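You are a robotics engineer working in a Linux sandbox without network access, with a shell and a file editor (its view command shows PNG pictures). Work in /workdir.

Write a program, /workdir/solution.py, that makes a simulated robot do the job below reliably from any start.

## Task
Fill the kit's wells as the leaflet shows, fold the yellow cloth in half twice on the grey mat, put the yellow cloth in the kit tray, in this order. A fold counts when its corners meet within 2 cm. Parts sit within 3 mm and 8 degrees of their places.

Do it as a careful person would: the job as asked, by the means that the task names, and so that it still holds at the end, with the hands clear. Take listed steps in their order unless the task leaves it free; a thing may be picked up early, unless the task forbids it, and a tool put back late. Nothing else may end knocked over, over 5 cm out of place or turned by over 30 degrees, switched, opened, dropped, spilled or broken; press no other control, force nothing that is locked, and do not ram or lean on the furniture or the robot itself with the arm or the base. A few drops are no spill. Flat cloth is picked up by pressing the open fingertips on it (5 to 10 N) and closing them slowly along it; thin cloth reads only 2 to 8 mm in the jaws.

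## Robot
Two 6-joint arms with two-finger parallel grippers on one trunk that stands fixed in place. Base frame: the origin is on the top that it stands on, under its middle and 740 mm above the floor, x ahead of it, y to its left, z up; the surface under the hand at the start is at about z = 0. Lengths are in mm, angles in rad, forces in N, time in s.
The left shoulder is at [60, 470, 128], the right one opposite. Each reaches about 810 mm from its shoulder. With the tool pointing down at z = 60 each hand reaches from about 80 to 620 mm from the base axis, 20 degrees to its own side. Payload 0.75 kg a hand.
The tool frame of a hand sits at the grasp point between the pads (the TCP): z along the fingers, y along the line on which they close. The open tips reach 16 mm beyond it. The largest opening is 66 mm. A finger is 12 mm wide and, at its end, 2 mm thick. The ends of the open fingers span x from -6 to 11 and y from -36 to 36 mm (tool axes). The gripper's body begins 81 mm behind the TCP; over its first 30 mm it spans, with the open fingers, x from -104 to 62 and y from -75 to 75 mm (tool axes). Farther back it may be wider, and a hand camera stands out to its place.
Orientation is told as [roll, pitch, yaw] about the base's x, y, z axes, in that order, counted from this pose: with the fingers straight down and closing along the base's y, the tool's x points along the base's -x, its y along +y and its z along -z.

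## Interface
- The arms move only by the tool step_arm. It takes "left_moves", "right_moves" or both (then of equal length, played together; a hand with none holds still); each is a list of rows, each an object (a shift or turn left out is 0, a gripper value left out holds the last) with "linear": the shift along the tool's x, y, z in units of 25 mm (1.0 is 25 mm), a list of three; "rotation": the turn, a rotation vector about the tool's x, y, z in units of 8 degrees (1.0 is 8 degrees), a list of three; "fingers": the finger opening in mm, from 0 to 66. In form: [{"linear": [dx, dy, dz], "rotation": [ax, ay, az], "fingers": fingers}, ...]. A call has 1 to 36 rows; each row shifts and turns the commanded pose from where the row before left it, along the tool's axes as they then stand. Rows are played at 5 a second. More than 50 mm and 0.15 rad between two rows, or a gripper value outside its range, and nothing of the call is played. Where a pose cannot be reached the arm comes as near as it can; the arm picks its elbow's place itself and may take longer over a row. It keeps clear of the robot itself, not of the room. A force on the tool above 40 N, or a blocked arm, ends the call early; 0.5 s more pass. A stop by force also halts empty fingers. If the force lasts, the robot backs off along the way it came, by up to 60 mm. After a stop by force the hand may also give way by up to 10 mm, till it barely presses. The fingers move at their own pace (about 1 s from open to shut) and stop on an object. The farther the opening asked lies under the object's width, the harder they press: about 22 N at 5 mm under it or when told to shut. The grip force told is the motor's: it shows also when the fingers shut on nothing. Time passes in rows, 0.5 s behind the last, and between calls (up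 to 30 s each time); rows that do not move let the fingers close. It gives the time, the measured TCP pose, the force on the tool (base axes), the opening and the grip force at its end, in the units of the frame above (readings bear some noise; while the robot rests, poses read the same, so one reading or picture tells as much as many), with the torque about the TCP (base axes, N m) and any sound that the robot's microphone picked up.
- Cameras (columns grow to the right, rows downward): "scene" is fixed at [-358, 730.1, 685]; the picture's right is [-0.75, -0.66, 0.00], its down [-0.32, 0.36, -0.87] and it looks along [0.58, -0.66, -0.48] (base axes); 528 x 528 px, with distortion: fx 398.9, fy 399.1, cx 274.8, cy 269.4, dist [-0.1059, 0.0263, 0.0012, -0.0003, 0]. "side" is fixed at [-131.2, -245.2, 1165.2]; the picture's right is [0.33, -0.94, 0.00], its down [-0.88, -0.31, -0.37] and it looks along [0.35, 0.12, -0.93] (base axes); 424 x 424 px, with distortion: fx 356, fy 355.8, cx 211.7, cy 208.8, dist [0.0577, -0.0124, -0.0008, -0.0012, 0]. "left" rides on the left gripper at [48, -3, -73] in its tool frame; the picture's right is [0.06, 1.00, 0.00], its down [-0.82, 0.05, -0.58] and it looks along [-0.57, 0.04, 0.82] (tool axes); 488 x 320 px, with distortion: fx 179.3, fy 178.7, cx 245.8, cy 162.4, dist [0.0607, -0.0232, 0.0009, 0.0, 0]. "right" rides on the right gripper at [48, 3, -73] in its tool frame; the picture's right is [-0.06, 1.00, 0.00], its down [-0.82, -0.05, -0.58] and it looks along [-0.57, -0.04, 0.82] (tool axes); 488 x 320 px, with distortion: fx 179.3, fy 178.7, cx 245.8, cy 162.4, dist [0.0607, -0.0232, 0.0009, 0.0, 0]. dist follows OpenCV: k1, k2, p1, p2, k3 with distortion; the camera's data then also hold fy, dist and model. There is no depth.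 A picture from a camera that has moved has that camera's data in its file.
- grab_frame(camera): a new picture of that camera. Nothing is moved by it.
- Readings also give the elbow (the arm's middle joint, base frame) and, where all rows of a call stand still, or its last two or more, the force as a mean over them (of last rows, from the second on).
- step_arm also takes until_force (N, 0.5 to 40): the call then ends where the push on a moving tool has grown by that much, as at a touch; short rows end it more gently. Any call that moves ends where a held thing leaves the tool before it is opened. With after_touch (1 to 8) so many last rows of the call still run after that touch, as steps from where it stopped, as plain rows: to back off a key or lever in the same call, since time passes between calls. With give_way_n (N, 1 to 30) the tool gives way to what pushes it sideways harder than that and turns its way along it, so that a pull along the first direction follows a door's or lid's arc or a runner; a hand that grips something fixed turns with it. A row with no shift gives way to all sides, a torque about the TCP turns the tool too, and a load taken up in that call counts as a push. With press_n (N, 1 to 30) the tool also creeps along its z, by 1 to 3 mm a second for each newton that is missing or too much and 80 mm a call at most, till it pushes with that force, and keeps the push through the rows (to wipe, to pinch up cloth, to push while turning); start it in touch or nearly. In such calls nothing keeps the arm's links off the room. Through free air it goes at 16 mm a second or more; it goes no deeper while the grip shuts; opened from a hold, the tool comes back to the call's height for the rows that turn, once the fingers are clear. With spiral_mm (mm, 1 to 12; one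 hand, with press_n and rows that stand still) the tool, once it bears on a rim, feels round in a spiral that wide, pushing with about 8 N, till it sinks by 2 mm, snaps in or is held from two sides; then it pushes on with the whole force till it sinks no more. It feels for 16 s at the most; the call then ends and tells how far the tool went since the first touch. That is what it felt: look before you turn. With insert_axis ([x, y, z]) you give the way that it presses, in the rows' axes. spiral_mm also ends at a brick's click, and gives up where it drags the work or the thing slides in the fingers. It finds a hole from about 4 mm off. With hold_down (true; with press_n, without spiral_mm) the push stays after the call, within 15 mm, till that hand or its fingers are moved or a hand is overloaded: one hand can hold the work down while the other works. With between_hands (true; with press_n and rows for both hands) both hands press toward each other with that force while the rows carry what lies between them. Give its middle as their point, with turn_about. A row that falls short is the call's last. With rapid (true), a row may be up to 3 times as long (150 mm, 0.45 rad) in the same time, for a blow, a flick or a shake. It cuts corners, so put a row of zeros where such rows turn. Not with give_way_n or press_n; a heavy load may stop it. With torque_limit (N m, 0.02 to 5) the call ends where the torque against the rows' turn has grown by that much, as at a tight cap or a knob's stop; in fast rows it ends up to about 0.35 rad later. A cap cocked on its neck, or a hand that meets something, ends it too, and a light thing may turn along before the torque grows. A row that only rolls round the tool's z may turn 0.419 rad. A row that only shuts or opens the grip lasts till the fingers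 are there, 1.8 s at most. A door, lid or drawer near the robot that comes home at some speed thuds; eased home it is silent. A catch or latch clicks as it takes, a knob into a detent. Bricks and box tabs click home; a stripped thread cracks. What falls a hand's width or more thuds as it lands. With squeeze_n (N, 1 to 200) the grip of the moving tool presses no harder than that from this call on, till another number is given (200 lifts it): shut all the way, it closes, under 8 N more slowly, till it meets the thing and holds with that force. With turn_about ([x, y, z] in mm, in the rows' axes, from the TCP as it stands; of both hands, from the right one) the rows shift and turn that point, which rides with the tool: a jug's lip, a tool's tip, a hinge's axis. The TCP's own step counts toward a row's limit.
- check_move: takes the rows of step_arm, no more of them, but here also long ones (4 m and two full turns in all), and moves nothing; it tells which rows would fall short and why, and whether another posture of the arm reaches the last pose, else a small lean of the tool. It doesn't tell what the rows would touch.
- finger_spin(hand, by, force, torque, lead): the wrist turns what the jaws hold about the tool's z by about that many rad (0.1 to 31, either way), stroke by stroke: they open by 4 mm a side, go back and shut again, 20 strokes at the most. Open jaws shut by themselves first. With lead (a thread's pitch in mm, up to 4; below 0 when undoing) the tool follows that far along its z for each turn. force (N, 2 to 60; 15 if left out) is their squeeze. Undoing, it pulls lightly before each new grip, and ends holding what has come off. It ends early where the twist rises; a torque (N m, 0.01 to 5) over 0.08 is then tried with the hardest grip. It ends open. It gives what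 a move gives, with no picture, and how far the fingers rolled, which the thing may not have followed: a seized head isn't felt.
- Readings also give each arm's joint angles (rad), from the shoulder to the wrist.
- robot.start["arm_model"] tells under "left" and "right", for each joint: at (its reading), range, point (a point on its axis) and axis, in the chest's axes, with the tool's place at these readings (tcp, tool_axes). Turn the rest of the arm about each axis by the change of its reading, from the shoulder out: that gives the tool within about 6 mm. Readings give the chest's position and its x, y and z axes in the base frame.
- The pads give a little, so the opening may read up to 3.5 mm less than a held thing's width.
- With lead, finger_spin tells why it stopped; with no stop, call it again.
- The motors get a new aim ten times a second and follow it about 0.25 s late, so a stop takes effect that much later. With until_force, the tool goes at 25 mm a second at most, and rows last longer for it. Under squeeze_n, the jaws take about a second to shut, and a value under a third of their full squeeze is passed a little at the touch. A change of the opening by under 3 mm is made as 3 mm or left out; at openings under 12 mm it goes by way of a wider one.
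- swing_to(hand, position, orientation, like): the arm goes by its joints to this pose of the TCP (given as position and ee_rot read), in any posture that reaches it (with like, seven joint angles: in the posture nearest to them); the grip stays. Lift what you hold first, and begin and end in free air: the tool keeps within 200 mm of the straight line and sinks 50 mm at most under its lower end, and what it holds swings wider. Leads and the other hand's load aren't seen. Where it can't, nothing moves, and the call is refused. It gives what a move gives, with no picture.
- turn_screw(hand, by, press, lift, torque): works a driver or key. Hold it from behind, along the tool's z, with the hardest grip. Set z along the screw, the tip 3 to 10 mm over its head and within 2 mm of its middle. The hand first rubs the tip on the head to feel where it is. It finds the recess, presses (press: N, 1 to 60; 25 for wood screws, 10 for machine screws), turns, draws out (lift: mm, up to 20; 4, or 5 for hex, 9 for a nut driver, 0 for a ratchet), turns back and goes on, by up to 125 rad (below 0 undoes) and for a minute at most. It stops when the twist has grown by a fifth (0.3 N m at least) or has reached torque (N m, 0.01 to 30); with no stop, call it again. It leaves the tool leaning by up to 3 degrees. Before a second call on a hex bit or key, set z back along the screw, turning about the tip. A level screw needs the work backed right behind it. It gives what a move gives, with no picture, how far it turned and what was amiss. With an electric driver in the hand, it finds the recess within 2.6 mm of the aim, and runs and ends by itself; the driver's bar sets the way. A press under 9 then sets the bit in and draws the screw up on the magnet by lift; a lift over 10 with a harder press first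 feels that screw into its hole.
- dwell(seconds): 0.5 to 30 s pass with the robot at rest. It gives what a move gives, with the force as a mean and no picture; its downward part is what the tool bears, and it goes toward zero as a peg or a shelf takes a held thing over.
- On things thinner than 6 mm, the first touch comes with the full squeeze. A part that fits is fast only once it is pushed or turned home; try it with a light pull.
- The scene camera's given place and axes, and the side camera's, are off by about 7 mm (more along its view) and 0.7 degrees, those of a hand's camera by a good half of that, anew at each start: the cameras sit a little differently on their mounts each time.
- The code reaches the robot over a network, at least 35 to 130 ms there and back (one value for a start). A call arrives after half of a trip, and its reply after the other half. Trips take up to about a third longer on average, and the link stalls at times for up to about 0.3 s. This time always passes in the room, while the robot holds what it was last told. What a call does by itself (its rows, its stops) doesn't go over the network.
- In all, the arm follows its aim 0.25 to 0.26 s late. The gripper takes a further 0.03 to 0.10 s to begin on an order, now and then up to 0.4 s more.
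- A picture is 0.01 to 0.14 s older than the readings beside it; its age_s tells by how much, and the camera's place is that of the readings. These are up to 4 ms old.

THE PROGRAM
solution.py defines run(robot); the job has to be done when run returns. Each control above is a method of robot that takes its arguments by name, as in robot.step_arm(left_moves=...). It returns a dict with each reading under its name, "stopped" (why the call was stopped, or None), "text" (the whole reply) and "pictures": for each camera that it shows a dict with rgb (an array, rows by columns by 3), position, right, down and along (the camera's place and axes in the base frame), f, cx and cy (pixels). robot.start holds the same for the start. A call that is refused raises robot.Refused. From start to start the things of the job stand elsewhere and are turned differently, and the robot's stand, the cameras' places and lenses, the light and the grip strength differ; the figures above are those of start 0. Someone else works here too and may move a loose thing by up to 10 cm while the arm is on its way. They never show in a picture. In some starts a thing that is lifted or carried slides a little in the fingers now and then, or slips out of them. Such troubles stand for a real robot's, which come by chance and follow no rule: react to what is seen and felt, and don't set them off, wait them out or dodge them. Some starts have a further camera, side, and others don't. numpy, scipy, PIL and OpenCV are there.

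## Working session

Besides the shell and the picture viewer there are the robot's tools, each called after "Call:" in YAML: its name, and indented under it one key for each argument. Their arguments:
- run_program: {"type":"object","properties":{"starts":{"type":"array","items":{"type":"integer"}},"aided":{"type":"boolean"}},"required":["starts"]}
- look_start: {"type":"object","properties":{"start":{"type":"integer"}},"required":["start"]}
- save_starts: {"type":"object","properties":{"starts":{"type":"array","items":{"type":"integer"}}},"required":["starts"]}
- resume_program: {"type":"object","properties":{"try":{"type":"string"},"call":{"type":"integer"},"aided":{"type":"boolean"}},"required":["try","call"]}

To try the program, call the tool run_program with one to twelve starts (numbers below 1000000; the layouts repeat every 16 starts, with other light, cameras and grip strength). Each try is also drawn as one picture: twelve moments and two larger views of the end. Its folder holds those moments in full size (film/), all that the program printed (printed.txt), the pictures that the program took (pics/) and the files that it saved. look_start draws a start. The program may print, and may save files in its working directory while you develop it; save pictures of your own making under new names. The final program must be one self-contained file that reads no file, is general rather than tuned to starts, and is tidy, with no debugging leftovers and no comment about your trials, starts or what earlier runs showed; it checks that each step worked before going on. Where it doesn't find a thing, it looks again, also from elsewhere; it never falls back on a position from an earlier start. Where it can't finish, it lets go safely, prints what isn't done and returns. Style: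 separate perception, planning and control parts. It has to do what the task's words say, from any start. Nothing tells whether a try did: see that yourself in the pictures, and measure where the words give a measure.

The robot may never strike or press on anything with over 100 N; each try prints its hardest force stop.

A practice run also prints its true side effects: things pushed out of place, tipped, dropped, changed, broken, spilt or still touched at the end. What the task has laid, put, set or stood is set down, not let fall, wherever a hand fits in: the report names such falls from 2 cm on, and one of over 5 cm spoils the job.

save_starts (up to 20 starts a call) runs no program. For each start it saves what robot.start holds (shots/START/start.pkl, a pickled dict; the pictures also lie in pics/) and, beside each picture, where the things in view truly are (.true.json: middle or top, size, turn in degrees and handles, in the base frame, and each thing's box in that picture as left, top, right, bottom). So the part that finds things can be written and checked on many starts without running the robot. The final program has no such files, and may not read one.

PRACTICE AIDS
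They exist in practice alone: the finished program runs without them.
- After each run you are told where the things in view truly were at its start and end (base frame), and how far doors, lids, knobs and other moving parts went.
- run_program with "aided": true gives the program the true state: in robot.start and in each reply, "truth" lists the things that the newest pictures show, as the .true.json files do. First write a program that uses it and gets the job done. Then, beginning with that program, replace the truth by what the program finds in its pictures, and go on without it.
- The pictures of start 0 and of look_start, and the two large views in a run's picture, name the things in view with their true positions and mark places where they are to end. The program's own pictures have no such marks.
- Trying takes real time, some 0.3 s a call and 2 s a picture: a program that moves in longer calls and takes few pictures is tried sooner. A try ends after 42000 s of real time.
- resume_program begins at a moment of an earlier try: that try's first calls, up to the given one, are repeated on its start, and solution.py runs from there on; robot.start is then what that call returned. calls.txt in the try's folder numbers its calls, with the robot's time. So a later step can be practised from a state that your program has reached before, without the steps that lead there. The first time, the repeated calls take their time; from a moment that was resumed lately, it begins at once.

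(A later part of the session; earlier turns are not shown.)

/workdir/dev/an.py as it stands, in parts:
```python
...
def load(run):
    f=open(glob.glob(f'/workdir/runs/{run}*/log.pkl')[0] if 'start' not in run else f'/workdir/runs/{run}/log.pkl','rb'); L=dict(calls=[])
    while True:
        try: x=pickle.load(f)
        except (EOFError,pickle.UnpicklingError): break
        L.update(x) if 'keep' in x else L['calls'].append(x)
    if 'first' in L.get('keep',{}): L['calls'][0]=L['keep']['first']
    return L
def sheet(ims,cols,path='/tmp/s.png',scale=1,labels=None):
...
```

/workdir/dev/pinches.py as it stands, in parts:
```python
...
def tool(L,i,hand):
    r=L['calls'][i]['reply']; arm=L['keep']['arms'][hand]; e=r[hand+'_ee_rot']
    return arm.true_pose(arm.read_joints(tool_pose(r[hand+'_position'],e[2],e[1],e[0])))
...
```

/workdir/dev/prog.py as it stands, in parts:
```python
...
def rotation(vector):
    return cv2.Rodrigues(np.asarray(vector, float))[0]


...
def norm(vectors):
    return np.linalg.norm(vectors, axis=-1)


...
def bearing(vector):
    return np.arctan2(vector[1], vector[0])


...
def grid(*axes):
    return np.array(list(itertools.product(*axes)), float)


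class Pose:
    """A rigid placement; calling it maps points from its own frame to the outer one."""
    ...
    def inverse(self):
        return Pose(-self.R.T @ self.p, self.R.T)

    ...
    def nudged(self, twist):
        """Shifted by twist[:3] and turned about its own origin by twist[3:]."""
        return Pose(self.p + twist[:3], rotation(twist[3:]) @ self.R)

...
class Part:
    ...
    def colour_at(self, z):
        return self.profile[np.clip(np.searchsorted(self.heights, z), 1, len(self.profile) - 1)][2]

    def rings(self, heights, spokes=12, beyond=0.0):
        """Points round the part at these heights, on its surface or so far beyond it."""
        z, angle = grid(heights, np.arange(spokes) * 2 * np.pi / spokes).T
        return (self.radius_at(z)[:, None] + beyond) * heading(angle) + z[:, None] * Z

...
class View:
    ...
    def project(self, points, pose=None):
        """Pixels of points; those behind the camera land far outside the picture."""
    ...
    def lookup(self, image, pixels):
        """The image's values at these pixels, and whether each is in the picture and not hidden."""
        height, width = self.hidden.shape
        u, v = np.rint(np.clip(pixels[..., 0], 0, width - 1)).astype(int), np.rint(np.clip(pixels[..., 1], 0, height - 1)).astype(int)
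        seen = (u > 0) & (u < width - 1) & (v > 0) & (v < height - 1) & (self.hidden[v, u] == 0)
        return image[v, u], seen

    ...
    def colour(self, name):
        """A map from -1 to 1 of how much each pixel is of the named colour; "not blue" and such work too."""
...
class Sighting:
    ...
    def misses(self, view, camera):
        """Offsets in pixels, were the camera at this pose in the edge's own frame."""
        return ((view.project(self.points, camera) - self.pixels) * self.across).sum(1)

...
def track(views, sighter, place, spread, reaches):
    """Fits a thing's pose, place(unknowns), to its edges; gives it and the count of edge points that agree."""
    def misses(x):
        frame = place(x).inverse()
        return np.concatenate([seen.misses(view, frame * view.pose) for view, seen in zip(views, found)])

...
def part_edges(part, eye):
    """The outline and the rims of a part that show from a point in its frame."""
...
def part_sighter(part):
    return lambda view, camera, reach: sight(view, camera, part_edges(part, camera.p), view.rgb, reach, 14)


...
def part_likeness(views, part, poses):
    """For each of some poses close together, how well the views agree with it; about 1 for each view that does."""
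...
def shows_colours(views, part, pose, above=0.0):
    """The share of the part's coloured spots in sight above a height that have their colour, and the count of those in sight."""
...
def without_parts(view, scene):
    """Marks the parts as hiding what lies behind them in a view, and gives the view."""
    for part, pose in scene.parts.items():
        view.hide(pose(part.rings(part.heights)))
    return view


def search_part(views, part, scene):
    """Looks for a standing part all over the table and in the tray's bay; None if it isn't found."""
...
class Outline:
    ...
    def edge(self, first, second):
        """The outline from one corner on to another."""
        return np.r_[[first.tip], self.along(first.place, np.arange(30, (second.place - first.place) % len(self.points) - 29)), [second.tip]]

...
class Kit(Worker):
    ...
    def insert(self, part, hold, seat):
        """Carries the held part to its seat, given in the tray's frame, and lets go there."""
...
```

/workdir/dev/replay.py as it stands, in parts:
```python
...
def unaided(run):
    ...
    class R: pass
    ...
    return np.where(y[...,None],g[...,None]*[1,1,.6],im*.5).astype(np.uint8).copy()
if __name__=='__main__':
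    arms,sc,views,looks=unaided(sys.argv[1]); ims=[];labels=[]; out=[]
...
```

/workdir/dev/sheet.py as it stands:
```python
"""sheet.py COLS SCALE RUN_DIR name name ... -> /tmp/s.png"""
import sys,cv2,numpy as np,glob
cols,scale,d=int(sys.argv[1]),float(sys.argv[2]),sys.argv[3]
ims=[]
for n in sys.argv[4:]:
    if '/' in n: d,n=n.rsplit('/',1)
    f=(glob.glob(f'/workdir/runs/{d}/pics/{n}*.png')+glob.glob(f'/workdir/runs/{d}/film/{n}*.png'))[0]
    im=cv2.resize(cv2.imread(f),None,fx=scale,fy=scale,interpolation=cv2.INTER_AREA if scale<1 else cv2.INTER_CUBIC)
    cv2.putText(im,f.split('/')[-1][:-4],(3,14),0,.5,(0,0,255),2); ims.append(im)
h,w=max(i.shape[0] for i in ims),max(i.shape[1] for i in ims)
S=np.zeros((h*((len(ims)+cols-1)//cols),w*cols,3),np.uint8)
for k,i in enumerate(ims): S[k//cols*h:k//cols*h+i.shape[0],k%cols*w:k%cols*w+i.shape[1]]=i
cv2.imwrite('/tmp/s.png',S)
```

View /tmp/s.png

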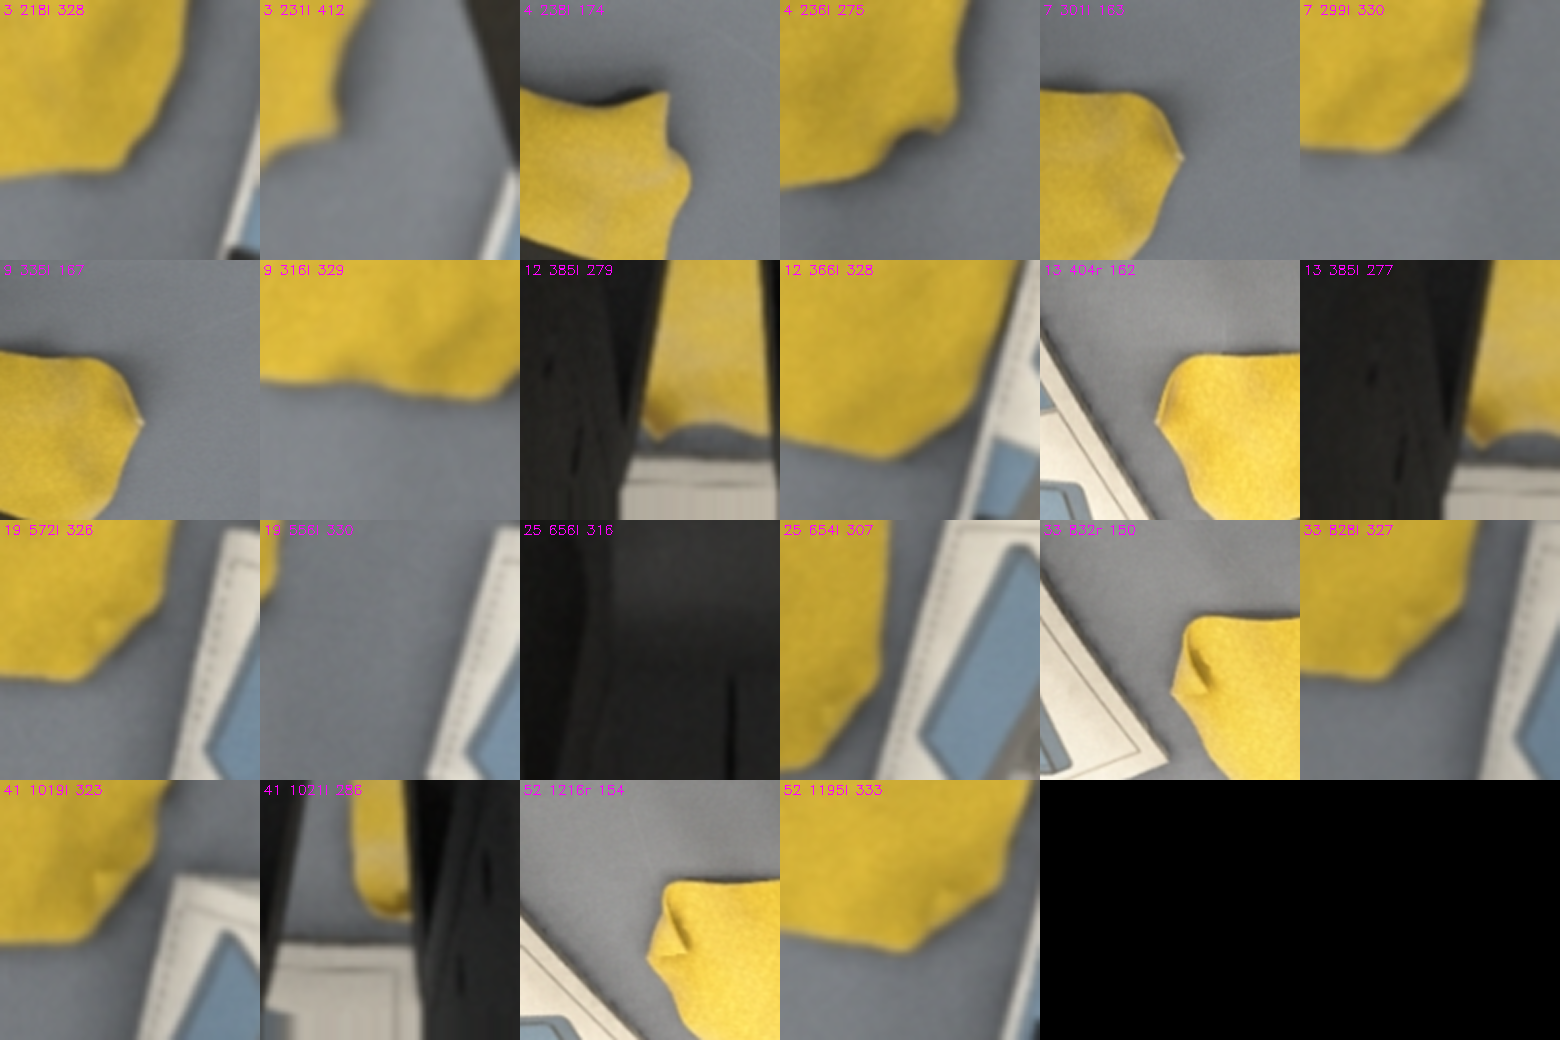

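```bash
cd /workdir; cat > /tmp/curls.py <<'E'
import glob,re,numpy as np
from scipy.spatial.distance import pdist
for f in sorted(glob.glob('/workdir/runs/0[34][0-9]_start*/log.txt')):
    run=f.split('/')[-2]
    if int(run[:3])<37 or int(run[:3])>44: continue
    prev=None; n=0; rows=[]
    for l in open(f):
        m=re.match(r'\[\d+ (\d+)s\] LOOK ([a-z ]+) \d+ (\[\[.*\]\]) (\[[^]]*\]) ([\d.]+) ([\d.]+) \| seen (\d+) (\[[^]]*\]) ([\d.]+) ([\d.]+) (\w+)',l)
        if m:
            C=np.array(eval(m[3]),float); sides=eval(m[8]); prev=(C,float(m[10]),sides); 
            if min(sides)>284 and float(m[10])>10.5: n+=1
        m=re.match(r'\[\d+ (\d+)s\] RESULT first fold pairs (\[[^]]*\]) C (\[\[.*\]\])',l)
        if m and prev:
            C,st,sides=prev; d=np.array([np.linalg.norm((C[i]-C[(i+2)%4])[:2]) for i in range(4)])
            k=C[:,2].argmax(); mid=C.mean(0); where=('far' if C[k,0]>mid[0] else 'near')+' '+('left' if C[k,1]>mid[1] else 'right')
            if C[k,2]>=8 or n: print(run,int(run.split('start')[1])%16,'flat-but-stray',n,'stray',st,'z',C[:,2].astype(int).tolist(),'c',k,where,'diag',d[:2].round().astype(int).tolist(),'->',eval(m[2])[:2],end=' ')
            else: print(run,'plain',eval(m[2])[:2],end=' ')
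            n=0; prev=None; rows=1
        m=re.match(r'\[\d+ (\d+)s\] RESULT second fold pairs (\[[^]]*\]).*\] ([\d.]+) ([\d.]+) (\w+)$',l)
        if m and rows: print('=> f2',eval(m[2])[-1],m[4]); rows=0
    if rows: print()
E
python3 /tmp/curls.py > /tmp/curls.txt; grep -c plain /tmp/curls.txt; grep -v plain /tmp/curls.txt | sort -k6 -n | awk '{print}' | cut -c1-170
```

```text
51
037_start126 14 flat-but-stray 0 stray 2.5 z [3, 8, 3, 1] c 1 far right diag [416, 414] -> [7, 9] => f2 25 4.5
039_start142 14 flat-but-stray 0 stray 2.7 z [2, 8, 1, 1] c 1 far right diag [414, 414] -> [10, 10] => f2 41 6.9
038_start132 4 flat-but-stray 0 stray 2.8 z [1, 11, 1, 1] c 1 near right diag [413, 418] -> [5, 5] => f2 29 5.4
040_start158 14 flat-but-stray 0 stray 2.8 z [2, 11, 5, 1] c 1 near right diag [414, 413] -> [6, 15] => f2 20 5.1
041_start171 11 flat-but-stray 0 stray 2.8 z [2, 8, 4, 1] c 1 near right diag [413, 416] -> [9, 10] => f2 38 17.7
041_start172 12 flat-but-stray 0 stray 2.8 z [4, 10, 1, 1] c 1 near right diag [413, 417] -> [30, 60] 
042_start180 4 flat-but-stray 0 stray 2.8 z [1, 11, 1, 1] c 1 near right diag [413, 419] -> [2, 8] => f2 95 38.3
043_start196 4 flat-but-stray 0 stray 2.8 z [1, 10, 1, 1] c 1 near right diag [412, 416] -> [5, 9] => f2 133 40.2
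043_start194 2 flat-but-stray 2 stray 2.9 z [1, 4, 1, 1] c 1 near right diag [418, 414] -> [3, 5] => f2 119 47.2
039_start140 12 flat-but-stray 0 stray 3.0 z [1, 11, 1, 1] c 1 far right diag [415, 416] -> [2, 6] => f2 17 4.9
039_start144 0 flat-but-stray 0 stray 3.0 z [3, 8, 9, 1] c 2 far right diag [413, 416] -> [8, 13] => f2 18 3.9
040_start155 11 flat-but-stray 0 stray 3.0 z [1, 8, 1, 1] c 1 near right diag [419, 416] -> [4, 6] => f2 15 2.9
042_start179 3 flat-but-stray 0 stray 3.0 z [1, 9, 1, 1] c 1 near right diag [414, 419] -> [6, 7] => f2 29 12.7
043_start187 11 flat-but-stray 0 stray 3.0 z [2, 9, 2, 1] c 1 far right diag [412, 415] -> [6, 9] => f2 12 4.8
044_start201 9 flat-but-stray 0 stray 3.1 z [2, 8, 1, 2] c 1 near right diag [411, 420] -> [5, 10] => f2 132 44.4
040_start160 0 flat-but-stray 0 stray 3.2 z [5, 8, 1, 1] c 1 far right diag [414, 412] -> [5, 11] => f2 14 2.5
040_start158 14 flat-but-stray 0 stray 3.3 z [4, 8, 1, 1] c 1 far right diag [415, 412] -> [5, 12] => f2 22 12.7
043_start197 5 flat-but-stray 1 stray 3.3 z [1, 5, 1, 11] c 3 far left diag [419, 412] -> [2, 5] => f2 16 2.7
044_start204 12 flat-but-stray 1 stray 3.3 z [1, 2, 1, 1] c 1 near right diag [418, 416] -> [3, 5] 
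038_start137 9 flat-but-stray 0 stray 3.4 z [1, 9, 1, 1] c 1 near right diag [411, 418] -> [6, 9] => f2 60 13.7
043_start193 1 flat-but-stray 0 stray 3.4 z [1, 10, 1, 4] c 1 far right diag [417, 410] -> [7, 8] => f2 21 6.0
037_start127 15 flat-but-stray 0 stray 3.5 z [2, 10, 1, 1] c 1 near right diag [414, 412] -> [5, 13] => f2 93 36.3
039_start143 15 flat-but-stray 0 stray 3.5 z [2, 12, 12, 1] c 1 near right diag [407, 412] -> [5, 18] => f2 17 3.5
041_start166 6 flat-but-stray 1 stray 3.5 z [2, 9, 1, 1] c 1 far right diag [417, 407] -> [5, 8] => f2 10 4.4
038_start135 7 flat-but-stray 1 stray 3.6 z [1, 7, 5, 1] c 1 near right diag [415, 413] -> [7, 8] => f2 18 2.9
042_start175 15 flat-but-stray 0 stray 3.6 z [2, 11, 1, 1] c 1 near right diag [412, 414] -> [3, 10] => f2 10 1.6
037_start118 6 flat-but-stray 0 stray 3.7 z [1, 9, 1, 1] c 1 far right diag [411, 416] -> [4, 4] => f2 23 3.7
037_start125 13 flat-but-stray 1 stray 3.7 z [1, 2, 1, 1] c 1 near right diag [416, 419] -> [4, 7] => f2 20 5.2
040_start157 13 flat-but-stray 0 stray 3.8 z [2, 10, 1, 4] c 1 far right diag [415, 412] -> [3, 10] => f2 16 3.5
041_start174 14 flat-but-stray 1 stray 3.8 z [8, 1, 1, 2] c 0 near left diag [418, 417] -> [4, 9] => f2 15 3.4
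039_start147 3 flat-but-stray 0 stray 3.9 z [1, 9, 1, 1] c 1 far right diag [415, 410] -> [4, 7] => f2 19 3.7
040_start151 7 flat-but-stray 0 stray 3.9 z [5, 9, 1, 1] c 1 far right diag [415, 412] -> [4, 9] => f2 16 7.0
042_start180 4 flat-but-stray 0 stray 3.9 z [10, 1, 8, 6] c 0 near left diag [413, 410] -> [5, 13] => f2 24 7.0
038_start131 3 flat-but-stray 0 stray 4.0 z [4, 10, 1, 1] c 1 near right diag [414, 408] -> [20, 46] 
041_start166 6 flat-but-stray 0 stray 4.0 z [3, 8, 1, 1] c 1 far right diag [412, 417] -> [5, 8] => f2 25 11.9
042_start181 5 flat-but-stray 0 stray 4.0 z [1, 6, 1, 9] c 3 far left diag [418, 412] -> [6, 8] => f2 16 3.2
042_start182 6 flat-but-stray 0 stray 4.0 z [2, 12, 1, 1] c 1 far right diag [412, 412] -> [3, 5] => f2 21 7.3
043_start195 3 flat-but-stray 0 stray 4.0 z [1, 9, 1, 1] c 1 far right diag [415, 415] -> [5, 8] => f2 15 10.0
037_start123 11 flat-but-stray 0 stray 4.2 z [2, 9, 1, 1] c 1 far right diag [413, 412] -> [5, 11] => f2 117 43.0
042_start181 5 flat-but-stray 0 stray 4.2 z [1, 14, 1, 11] c 1 near right diag [419, 408] -> [6, 17] => f2 55 17.2
043_start190 14 flat-but-stray 0 stray 4.3 z [5, 16, 1, 1] c 1 far right diag [414, 405] -> [8, 15] => f2 25 12.9
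043_start198 6 flat-but-stray 0 stray 4.3 z [1, 9, 1, 1] c 1 far right diag [412, 414] -> [5, 8] => f2 18 3.6
039_start150 6 flat-but-stray 0 stray 4.5 z [1, 12, 1, 1] c 1 far right diag [413, 415] -> [4, 7] => f2 20 6.6
041_start163 3 flat-but-stray 0 stray 5.1 z [3, 10, 1, 1] c 1 near right diag [413, 413] -> [7, 7] => f2 24 6.3
041_start174 14 flat-but-stray 0 stray 5.2 z [1, 9, 1, 1] c 1 near right diag [407, 415] -> [7, 9] => f2 16 2.1
042_start176 0 flat-but-stray 0 stray 5.4 z [3, 8, 1, 1] c 1 near right diag [417, 412] -> [4, 8] => f2 19 2.9
038_start139 11 flat-but-stray 0 stray 5.7 z [1, 11, 2, 1] c 1 far right diag [415, 405] -> [10, 13] => f2 21 10.3
040_start152 8 flat-but-stray 0 stray 6.1 z [3, 9, 1, 1] c 1 near right diag [415, 409] -> [6, 14] => f2 42 22.8
041_start164 4 flat-but-stray 0 stray 6.2 z [1, 10, 1, 1] c 1 near right diag [409, 418] -> [6, 9] => f2 17 8.6
042_start185 9 flat-but-stray 0 stray 6.3 z [1, 8, 7, 1] c 1 near right diag [411, 413] -> [4, 14] => f2 22 3.0
039_start148 4 flat-but-stray 0 stray 6.4 z [1, 14, 1, 1] c 1 near right diag [412, 416] -> [4, 8] => f2 14 2.4
041_start167 7 flat-but-stray 1 stray 7.4 z [1, 1, 9, 1] c 2 far right diag [417, 408] -> [4, 5] => f2 12 2.8
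044_start207 15 flat-but-stray 0 stray 7.6 z [1, 15, 1, 1] c 1 near right diag [404, 411] -> [4, 9] => f2 36 8.6
037_start122 10 flat-but-stray 0 stray 8.7 z [4, 10, 14, 1] c 2 far right diag [408, 412] -> [4, 11] => f2 19 4.8
040_start159 15 flat-but-stray 0 stray 9.1 z [2, 11, 2, 1] c 1 near right diag [410, 407] -> [3, 12] => f2 11 2.3
037_start121 9 flat-but-stray 0 stray 9.7 z [1, 8, 1, 1] c 1 near right diag [419, 385] -> [4, 8] => f2 89 24.7
044_start208 0 flat-but-stray 1 stray 10.2 z [2, 8, 1, 1] c 1 near right diag [414, 389] -> [3, 9] => f2 203 21.3
041_start169 9 flat-but-stray 2 stray 12.1 z [3, 23, 3, 2] c 1 far right diag [416, 395] -> [6, 44] => f2 32 3.8
037_start127 15 flat-but-stray 1 stray 13.2 z [1, 1, 12, 2] c 2 near left diag [407, 405] -> [2, 17] 
```

```bash
cd /workdir; cat > /tmp/v.py <<'E'
import sys; sys.path.insert(0,'/workdir/dev')
from replay import *
ims=[];labels=[]
for run in ('045_start212','045_start215'):
    arms,sc,views,looks=unaided(run)
    print(run,[(v.pic,v.call,round(v.time),np.round(v.tool.p).astype(int).tolist()) for v in views[16:]])
E
python3 /tmp/v.py; python3 - <<'E'
import sys; sys.path.insert(0,'/workdir/dev')
from an import *
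for run in ('034_start93',):
    L=load(run); print(L['calls'][-1]['truth']['air blower']); print(L['calls'][0]['reply']['arm_model']['right']['range'])
L=load('018_start34'); print(L.keys(), L['calls'][-1]['truth']['air blower'] if L['calls'] else None)
E
```

```text
045_start212 [('035', 30, 60, [269, -7, 122]), ('037', 32, 62, [269, -5, 71]), ('045', 38, 68, [232, -275, 116]), ('053', 45, 77, [233, -276, 127]), ('056', 47, 80, [325, -106, 130]), ('058', 49, 82, [324, -107, 50]), ('070', 59, 94, [213, -195, 213]), ('073', 61, 97, [242, -214, 214]), ('076', 64, 100, [259, -330, 228]), ('079', 66, 106, [277, -220, 139]), ('084', 70, 113, [252, -226, 215]), ('086', 72, 116, [278, -248, 215]), ('090', 75, 119, [259, -330, 228]), ('092', 77, 121, [309, -206, 141]), ('096', 81, 124, [277, -214, 213]), ('099', 83, 127, [301, -237, 213]), ('102', 86, 130, [260, -330, 228]), ('104', 88, 132, [311, -198, 142]), ('109', 92, 135, [280, -206, 213]), ('111', 94, 138, [304, -228, 214]), ('115', 97, 141, [259, -329, 228]), ('117', 99, 143, [313, -199, 141]), ('121', 103, 146, [282, -205, 212]), ('124', 105, 150, [306, -228, 212]), ('127', 108, 152, [259, -330, 228]), ('129', 110, 154, [314, -199, 141]), ('134', 114, 158, [282, -207, 212]), ('136', 116, 161, [307, -229, 211]), ('139', 119, 164, [259, -330, 227]), ('141', 121, 166, [314, -200, 142]), ('144', 123, 168, [314, -198, 50]), ('148', 127, 172, [283, -207, 214]), ('150', 129, 175, [306, -230, 214]), ('154', 132, 178, [261, -328, 229])]
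045_start215 [('035', 30, 62, [301, -61, 120]), ('038', 32, 64, [301, -61, 71]), ('043', 36, 69, [233, -272, 113]), ('050', 42, 76, [233, -270, 122]), ('052', 44, 79, [367, -44, 131]), ('057', 48, 83, [366, -40, 54]), ('066', 55, 92, [166, -227, 92]), ('077', 64, 104, [232, -216, 146]), ('079', 66, 106, [358, -255, 111]), ('081', 68, 108, [358, -256, 52]), ('087', 73, 114, [231, -316, 92]), ('095', 80, 122, [233, -311, 109]), ('098', 82, 128, [456, -371, 188]), ('101', 85, 132, [452, -370, 65]), ('110', 92, 144, [239, -127, 108]), ('119', 100, 154, [237, -121, 142]), ('121', 102, 158, [343, -167, 92]), ('125', 105, 160, [340, -170, 48]), ('133', 112, 171, [206, -185, 213]), ('135', 114, 174, [235, -203, 213]), ('137', 116, 179, [353, -370, 212]), ('140', 118, 182, [363, -401, 211]), ('142', 120, 185, [293, -74, 216]), ('144', 122, 188, [323, -89, 216]), ('146', 124, 191, [125, -238, 216]), ('149', 126, 194, [159, -250, 214]), ('151', 128, 197, [190, 68, 217]), ('153', 130, 200, [288, 32, 216]), ('156', 132, 206, [309, -514, 211]), ('158', 134, 209, [302, -550, 210]), ('160', 136, 212, [493, -323, 273]), ('162', 138, 215, [502, -354, 219])]
{'name': 'air blower', 'centre': [263.0, -369.0, 16.0], 'size': [38.0, 38.0, 98.0], 'yaw': -95.0, 'tilt': 97, 'foot_top_z': [-14.0, 45.0]}
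[[-3.05433, 3.05433], [-1.81514, 1.22173], [0.0, 0.0], [0.03491, 3.10669], [-3.05433, 3.05433], [-1.8326, 2.19911], [-3.05433, 3.05433]]
dict_keys(['calls', 'keep']) {'name': 'air blower', 'centre': [445.0, -396.0, 16.0], 'size': [38.0, 38.0, 98.0], 'yaw': 38.0, 'tilt': 97, 'foot_top_z': [-11.0, 42.0]}
```

```bash
cd /workdir; python3 dev/sheet.py 3 1.08 045_start212 070 073 084 086 092 144; cp /tmp/s.png /tmp/s1.png; python3 dev/sheet.py 3 1.08 045_start215 133 135 142 146 149 137
```

```text
(no output)
```

View /tmp/s1.png

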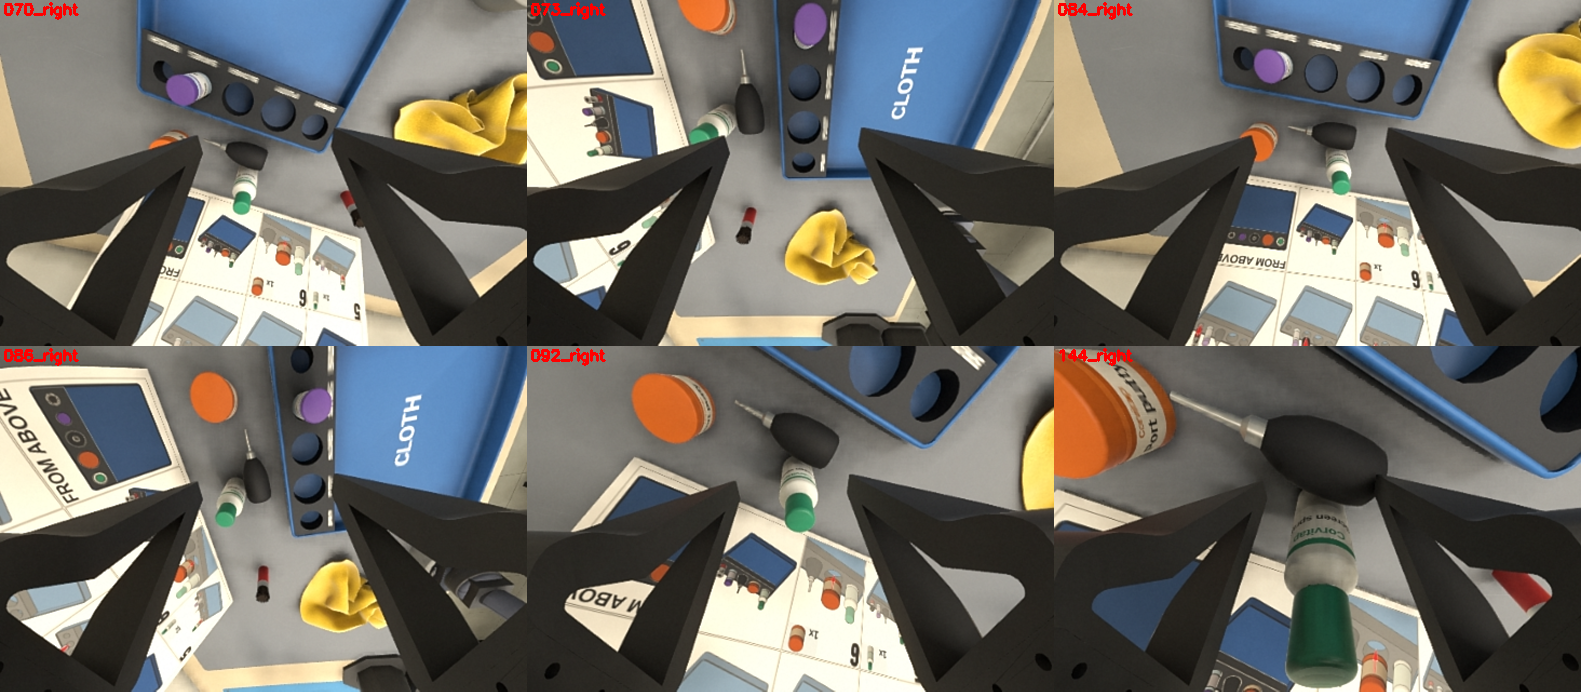

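View /tmp/s.png

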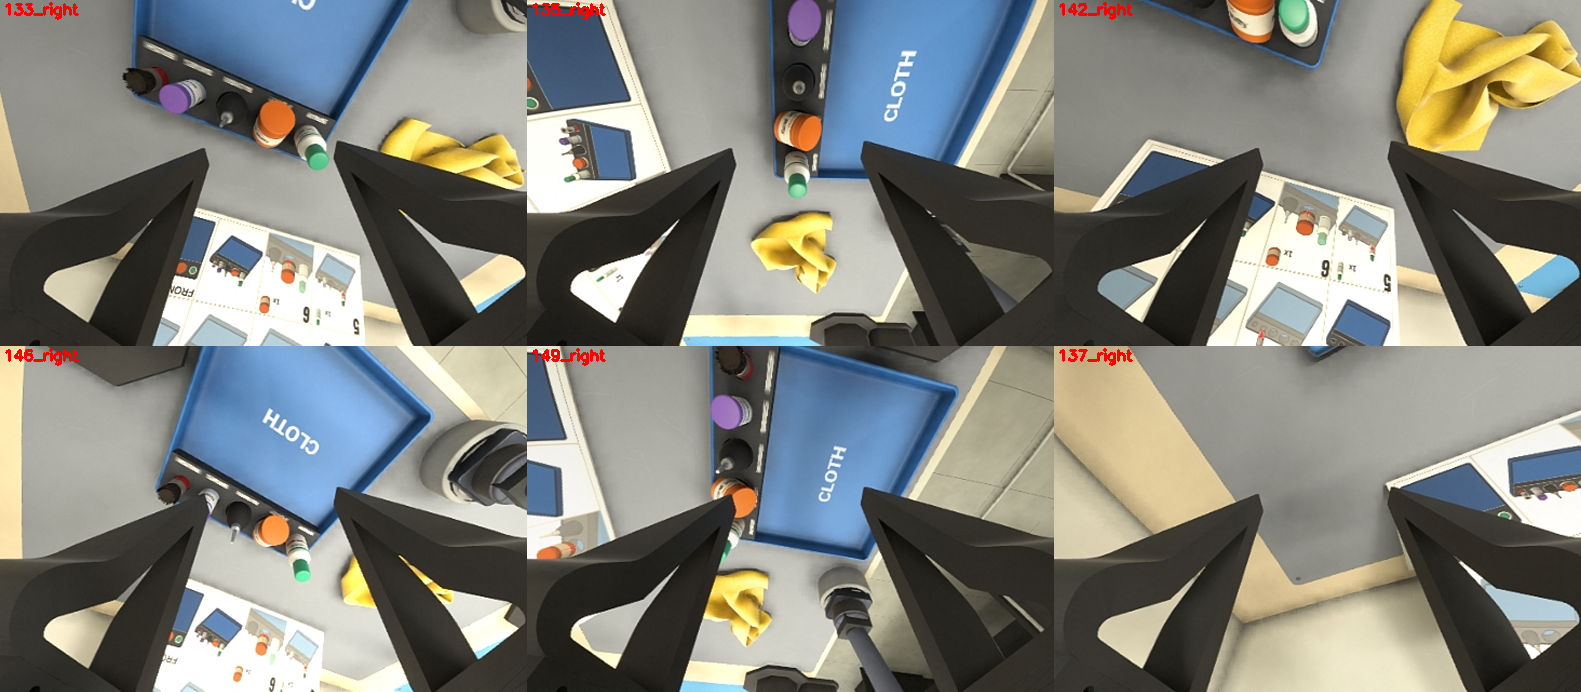

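```bash
cd /workdir; cp -r src old/058_src
cat > /tmp/loose.py <<'E'
import sys; sys.path.insert(0,'/workdir/dev')
from replay import *
import time
def leaning(foot, tilt, way):
    return Pose(foot, rotation(way * Z) @ rotation(tilt * Y))
POSTURES=[leaning([0,0,0],tilt*DEG,way) for tilt,count in ((0,1),(35,6),(65,8),(92,12),(180,1)) for way in np.arange(count)*2*np.pi/count]
def middle_of(part): return np.mean([z for z in np.arange(1,part.height) if part.colour_at(z)==part.mark])*Z
def agreement(views,part,pose):
    found=total=0
    for view in views:
        camera=pose.inverse()*view.pose; edge=part_edges(part,camera.p)
        total+=view.lookup(view.hidden,view.project(edge.points,camera))[1].sum()
        found+=(abs(part_sighter(part)(view,camera,2).misses(view,camera))<0.7).sum()
    return found/max(total,1),total
def search(views,part,scene,say=print):
    spots=grid(np.arange(20,640,8),np.arange(-620,400,8),np.arange(10,130,10)); scores=0
    for view in views:
        mark=view.colour(part.mark); blob=cv2.GaussianBlur(mark,(0,0),2.5)-0.6*cv2.GaussianBlur(mark,(0,0),14)-0.4
        scores=scores+np.multiply(*view.lookup(blob,view.project(spots)))
    middle=middle_of(part); shifts=grid(*[range(-12,13,4)]*3); out=[]
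    for _ in range(4):
        spot=spots[scores.argmax()]; s=scores.max(); scores[norm((spots-spot)*[1,1,.5])<35]=-np.inf
        near=sorted((v for v in views if v.lookup(v.hidden,v.project(spot))[1]),key=lambda v:norm(v.pose.p-spot))[:5]
        if len(near)<2: continue
        guesses=[]
        for posture in POSTURES:
            poses=[Pose(spot+shift-posture(middle),posture.R) for shift in shifts]; like=part_likeness(near,part,poses); guesses.append((like.max(),poses[like.argmax()]))
        guesses.sort(key=lambda g:-g[0]); say(' spot',spot,round(s,2),len(near))
        for like,guess in guesses[:6]:
            pose,agreeing=track(near,part_sighter(part),lambda x: guess*Pose(middle).nudged(np.r_[x,0])*Pose(-middle),[8,8,8,.3,.3],(5,3,2))
            a,n=agreement(near,part,pose); l=part_likeness(near,part,[pose])[0]/len(near); sh=shows_colours(near,part,pose)
            say('    ',round(like/len(near),2),'->',pose.p,round(np.arccos(pose.R[2,2])/DEG),round(bearing(pose.R[:,2])/DEG),'edges',round(a,2),n,'like',round(l,2),'col',round(sh[0],2),'low',round(pose(part.rings(part.heights))[:,2].min(),1))
            out.append((a,l,pose))
    return out
if __name__=='__main__':
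    for run,part,pics in (('045_start212',PARTS[1],('070','073')),('045_start212',PARTS[1],('084','086')),('045_start215',PARTS[4],('133','135'))):
        arms,sc,views,looks=unaided(run); t=time.time()
        sc.parts={p:search_part(views[:16],p,sc) for p in PARTS}; k=PARTS.index(part)
        for p in PARTS[:k]: sc.parts[p]=sc.tray*p.well
        del sc.parts[part]
        V=[without_parts(v,sc) for v in views if v.pic in pics]; print(run,pics,time.time()-t); t=time.time()
        search(V,part,sc); print(time.time()-t)
E
python3 /tmp/loose.py
```

```text
045_start212 ('070', '073') 2.3846800327301025
 spot [ 300. -220.   10.] 0.86 2
     0.41 -> [ 309.1 -210.2   -0.1] 34 -180 edges 0.22 124 like 0.4 col 0.96 low -9.0
     0.39 -> [ 304.8 -208.5  -21.8] 3 -180 edges 0.15 80 like 0.41 col 0.97 low -22.8
     0.37 -> [ 318.4 -189.5  -20.5] 41 -122 edges 0.31 114 like 0.32 col 0.98 low -31.1
     0.36 -> [ 298.3 -212.4   30.9] 156 17 edges 0.32 76 like 0.19 col 0.77 low -58.3
     0.35 -> [ 295.5 -190.2  -20.6] 36 -75 edges 0.17 119 like 0.34 col 0.93 low -29.9
     0.35 -> [ 272.4 -189.3   15.3] 100 -38 edges 0.13 127 like 0.34 col 0.84 low -8.5
 spot [ 228. -108.   30.] 0.74 2
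     0.16 -> [240.4 -93.5  50.1] 177 -12 edges 0.19 105 like 0.08 col 0.43 low -47.1
     0.16 -> [ 243.6 -104.6   11.6] 37 -123 edges 0.24 124 like 0.09 col 0.38 low 2.0
     0.14 -> [234.3 -91.2 -11.1] 32 -68 edges 0.2 119 like 0.14 col 0.45 low -19.5
     0.1 -> [249.8 -97.6   1.4] 45 178 edges 0.07 106 like 0.05 col 0.3 low -10.0
     0.1 -> [ 235.2 -110.9  -11.9] 8 -1 edges 0.13 121 like 0.05 col 0.38 low -14.3
     0.09 -> [ 249.7 -136.3   10.3] 67 146 edges 0.2 87 like 0.05 col 0.31 low -4.4
1.0010802745819092
045_start212 ('084', '086') 2.099501848220825
 spot [ 228. -100.   10.] 1.05 2
     0.13 -> [229.1 -91.1  33.3] 176 38 edges 0.13 126 like 0.13 col 0.37 low -63.9
     0.12 -> [240.4 -96.8 -19.1] 36 -128 edges 0.43 128 like 0.09 col 0.37 low -28.6
     0.11 -> [214.2 -83.5 -30.5] 38 -59 edges 0.27 130 like 0.09 col 0.44 low -40.4
     0.07 -> [236.6 -96.1 -35.5] 3 177 edges 0.09 126 like 0.04 col 0.35 low -36.3
     0.05 -> [ 229.4 -142.2   16.6] 97 94 edges 0.16 142 like 0.05 col 0.33 low -5.7
     0.05 -> [ 237.7 -103.6  -24.1] 37 174 edges 0.28 99 like 0.04 col 0.31 low -33.8
 spot [ 308. -220.   10.] 0.81 2
     0.39 -> [ 309.1 -200.2  -17.9] 20 -126 edges 0.13 123 like 0.39 col 1.0 low -23.5
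     0.39 -> [ 311.9 -206.8   -6.5] 32 -176 edges 0.14 118 like 0.37 col 0.94 low -14.9
     0.38 -> [ 299.8 -210.3   26.2] 164 34 edges 0.27 78 like 0.29 col 0.95 low -67.8
     0.36 -> [ 305.2 -187.   -27.1] 36 -88 edges 0.17 121 like 0.37 col 1.0 low -36.4
     0.35 -> [ 314.3 -188.6  -19.8] 40 -117 edges 0.25 115 like 0.31 col 1.0 low -30.1
     0.33 -> [ 305.1 -170.6   -5.5] 76 -92 edges 0.35 96 like 0.31 col 0.97 low -21.1
 spot [ 228. -332.   10.] 0.77 2
     0.21 -> [ 237.1 -290.4   19.9] 94 -94 edges 0.06 52 like 0.19 col 0.7 low -1.1
     0.2 -> [ 239.1 -293.5    9.6] 65 -92 edges 0.03 34 like 0.21 col 0.7 low -4.9
     0.2 -> [ 232.9 -312.9   -6.5] 22 -56 edges 0.15 66 like 0.14 col 0.72 low -12.4
     0.19 -> [ 237.3 -319.8   49.7] 178 -1 edges 0.29 62 like 0.15 col 0.73 low -47.5
     0.18 -> [ 213.4 -299.6   11.1] 69 -44 edges 0.19 43 like 0.18 col 0.6 low -3.9
     0.18 -> [ 225.1 -343.3   11. ] 85 64 edges 0.13 68 like 0.19 col 0.68 low -6.5
 spot [ 236. -132.   60.] 0.63 2
     0.1 -> [ 245.2 -167.    52.2] 89 122 edges 0.14 130 like 0.04 col 0.23 low 33.5
     0.1 -> [ 240.4 -124.6   33.6] 34 -128 edges 0.18 111 like 0.06 col 0.24 low 24.6
     0.08 -> [ 250.5 -156.5   33.9] 60 134 edges 0.2 84 like 0.03 col 0.22 low 19.9
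     0.07 -> [ 236.8 -121.    85.1] 179 -85 edges 0.2 126 like 0.04 col 0.26 low -12.2
     0.07 -> [ 218.6 -149.    24.3] 37 57 edges 0.05 98 like 0.03 col 0.23 low 14.5
     0.05 -> [ 222.5 -121.2   47.5] 90 -62 edges 0.19 90 like 0.07 col 0.23 low 28.2
1.9547874927520752
045_start215 ('133', '135') 2.037236213684082
 spot [ 212. -188.   60.] 1.38 2
     1.0 -> [ 238.3 -145.    40.1] 83 -125 edges 0.31 127 like 1.0 col 1.0 low 18.4
     0.96 -> [ 217.7 -141.3   27.2] 60 -87 edges 0.3 125 like 0.96 col 1.0 low 8.6
     0.96 -> [ 197.5 -208.6   50.8] 87 61 edges 0.19 126 like 0.85 col 0.89 low 28.9
     0.95 -> [ 216.2 -155.3    9.1] 24 -74 edges 0.32 100 like 0.93 col 1.0 low 0.6
     0.95 -> [ 229.1 -156.2   15.4] 28 -124 edges 0.54 111 like 0.97 col 1.0 low 5.7
     0.94 -> [ 238.9 -150.1   29.3] 55 -133 edges 0.37 116 like 0.8 col 0.94 low 11.9
 spot [ 220. -148.   20.] 1.34 2
     0.88 -> [ 216.  -193.9   19.8] 70 83 edges 0.2 145 like 0.85 col 0.94 low -0.5
     0.84 -> [ 230.3 -174.7    0.6] 27 133 edges 0.17 140 like 0.73 col 0.97 low -8.8
     0.79 -> [ 207.8 -191.1   32.8] 88 60 edges 0.15 149 like 0.78 col 0.85 low 10.9
     0.79 -> [ 214.9 -172.3    4.8] 20 46 edges 0.27 136 like 0.82 col 1.0 low -2.3
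     0.78 -> [ 218.5 -195.4   33.2] 88 87 edges 0.21 151 like 0.7 col 0.79 low 11.2
     0.76 -> [ 214.5 -159.9   -8.7] 12 -69 edges 0.52 130 like 0.76 col 1.0 low -12.9
0.7522826194763184
```

```bash
cd /workdir; cat > /tmp/l2.py <<'E'
from loose import *
ims=[]
for run,part,pics,spot in (('045_start212',PARTS[1],('070','073','084','086'),[300,-235,15]),('045_start215',PARTS[4],('133','135'),[222,-170,40])):
    arms,sc,views,looks=unaided(run)
    sc.parts={p:search_part(views[:16],p,sc) for p in PARTS}; k=PARTS.index(part)
    for p in PARTS[:k]: sc.parts[p]=sc.tray*p.well
    del sc.parts[part]
    for v in [without_parts(v,sc) for v in views if v.pic in pics]:
        px=v.project(np.array(spot,float)).astype(int); sl=np.s_[max(px[1]-45,0):px[1]+45,px[0]-45:px[0]+45]
        im=v.rgb[sl].copy(); m=(v.colour(part.mark)[sl]+1)*127; m=np.dstack([m]*3); m[v.hidden[sl]>0]=m[v.hidden[sl]>0]*[1,.5,.5]+[60,0,0]
        ims+=[im,m]
sheet(ims,4,scale=4)
E
cd /tmp; python3 l2.py
```

```text
(no output)
```

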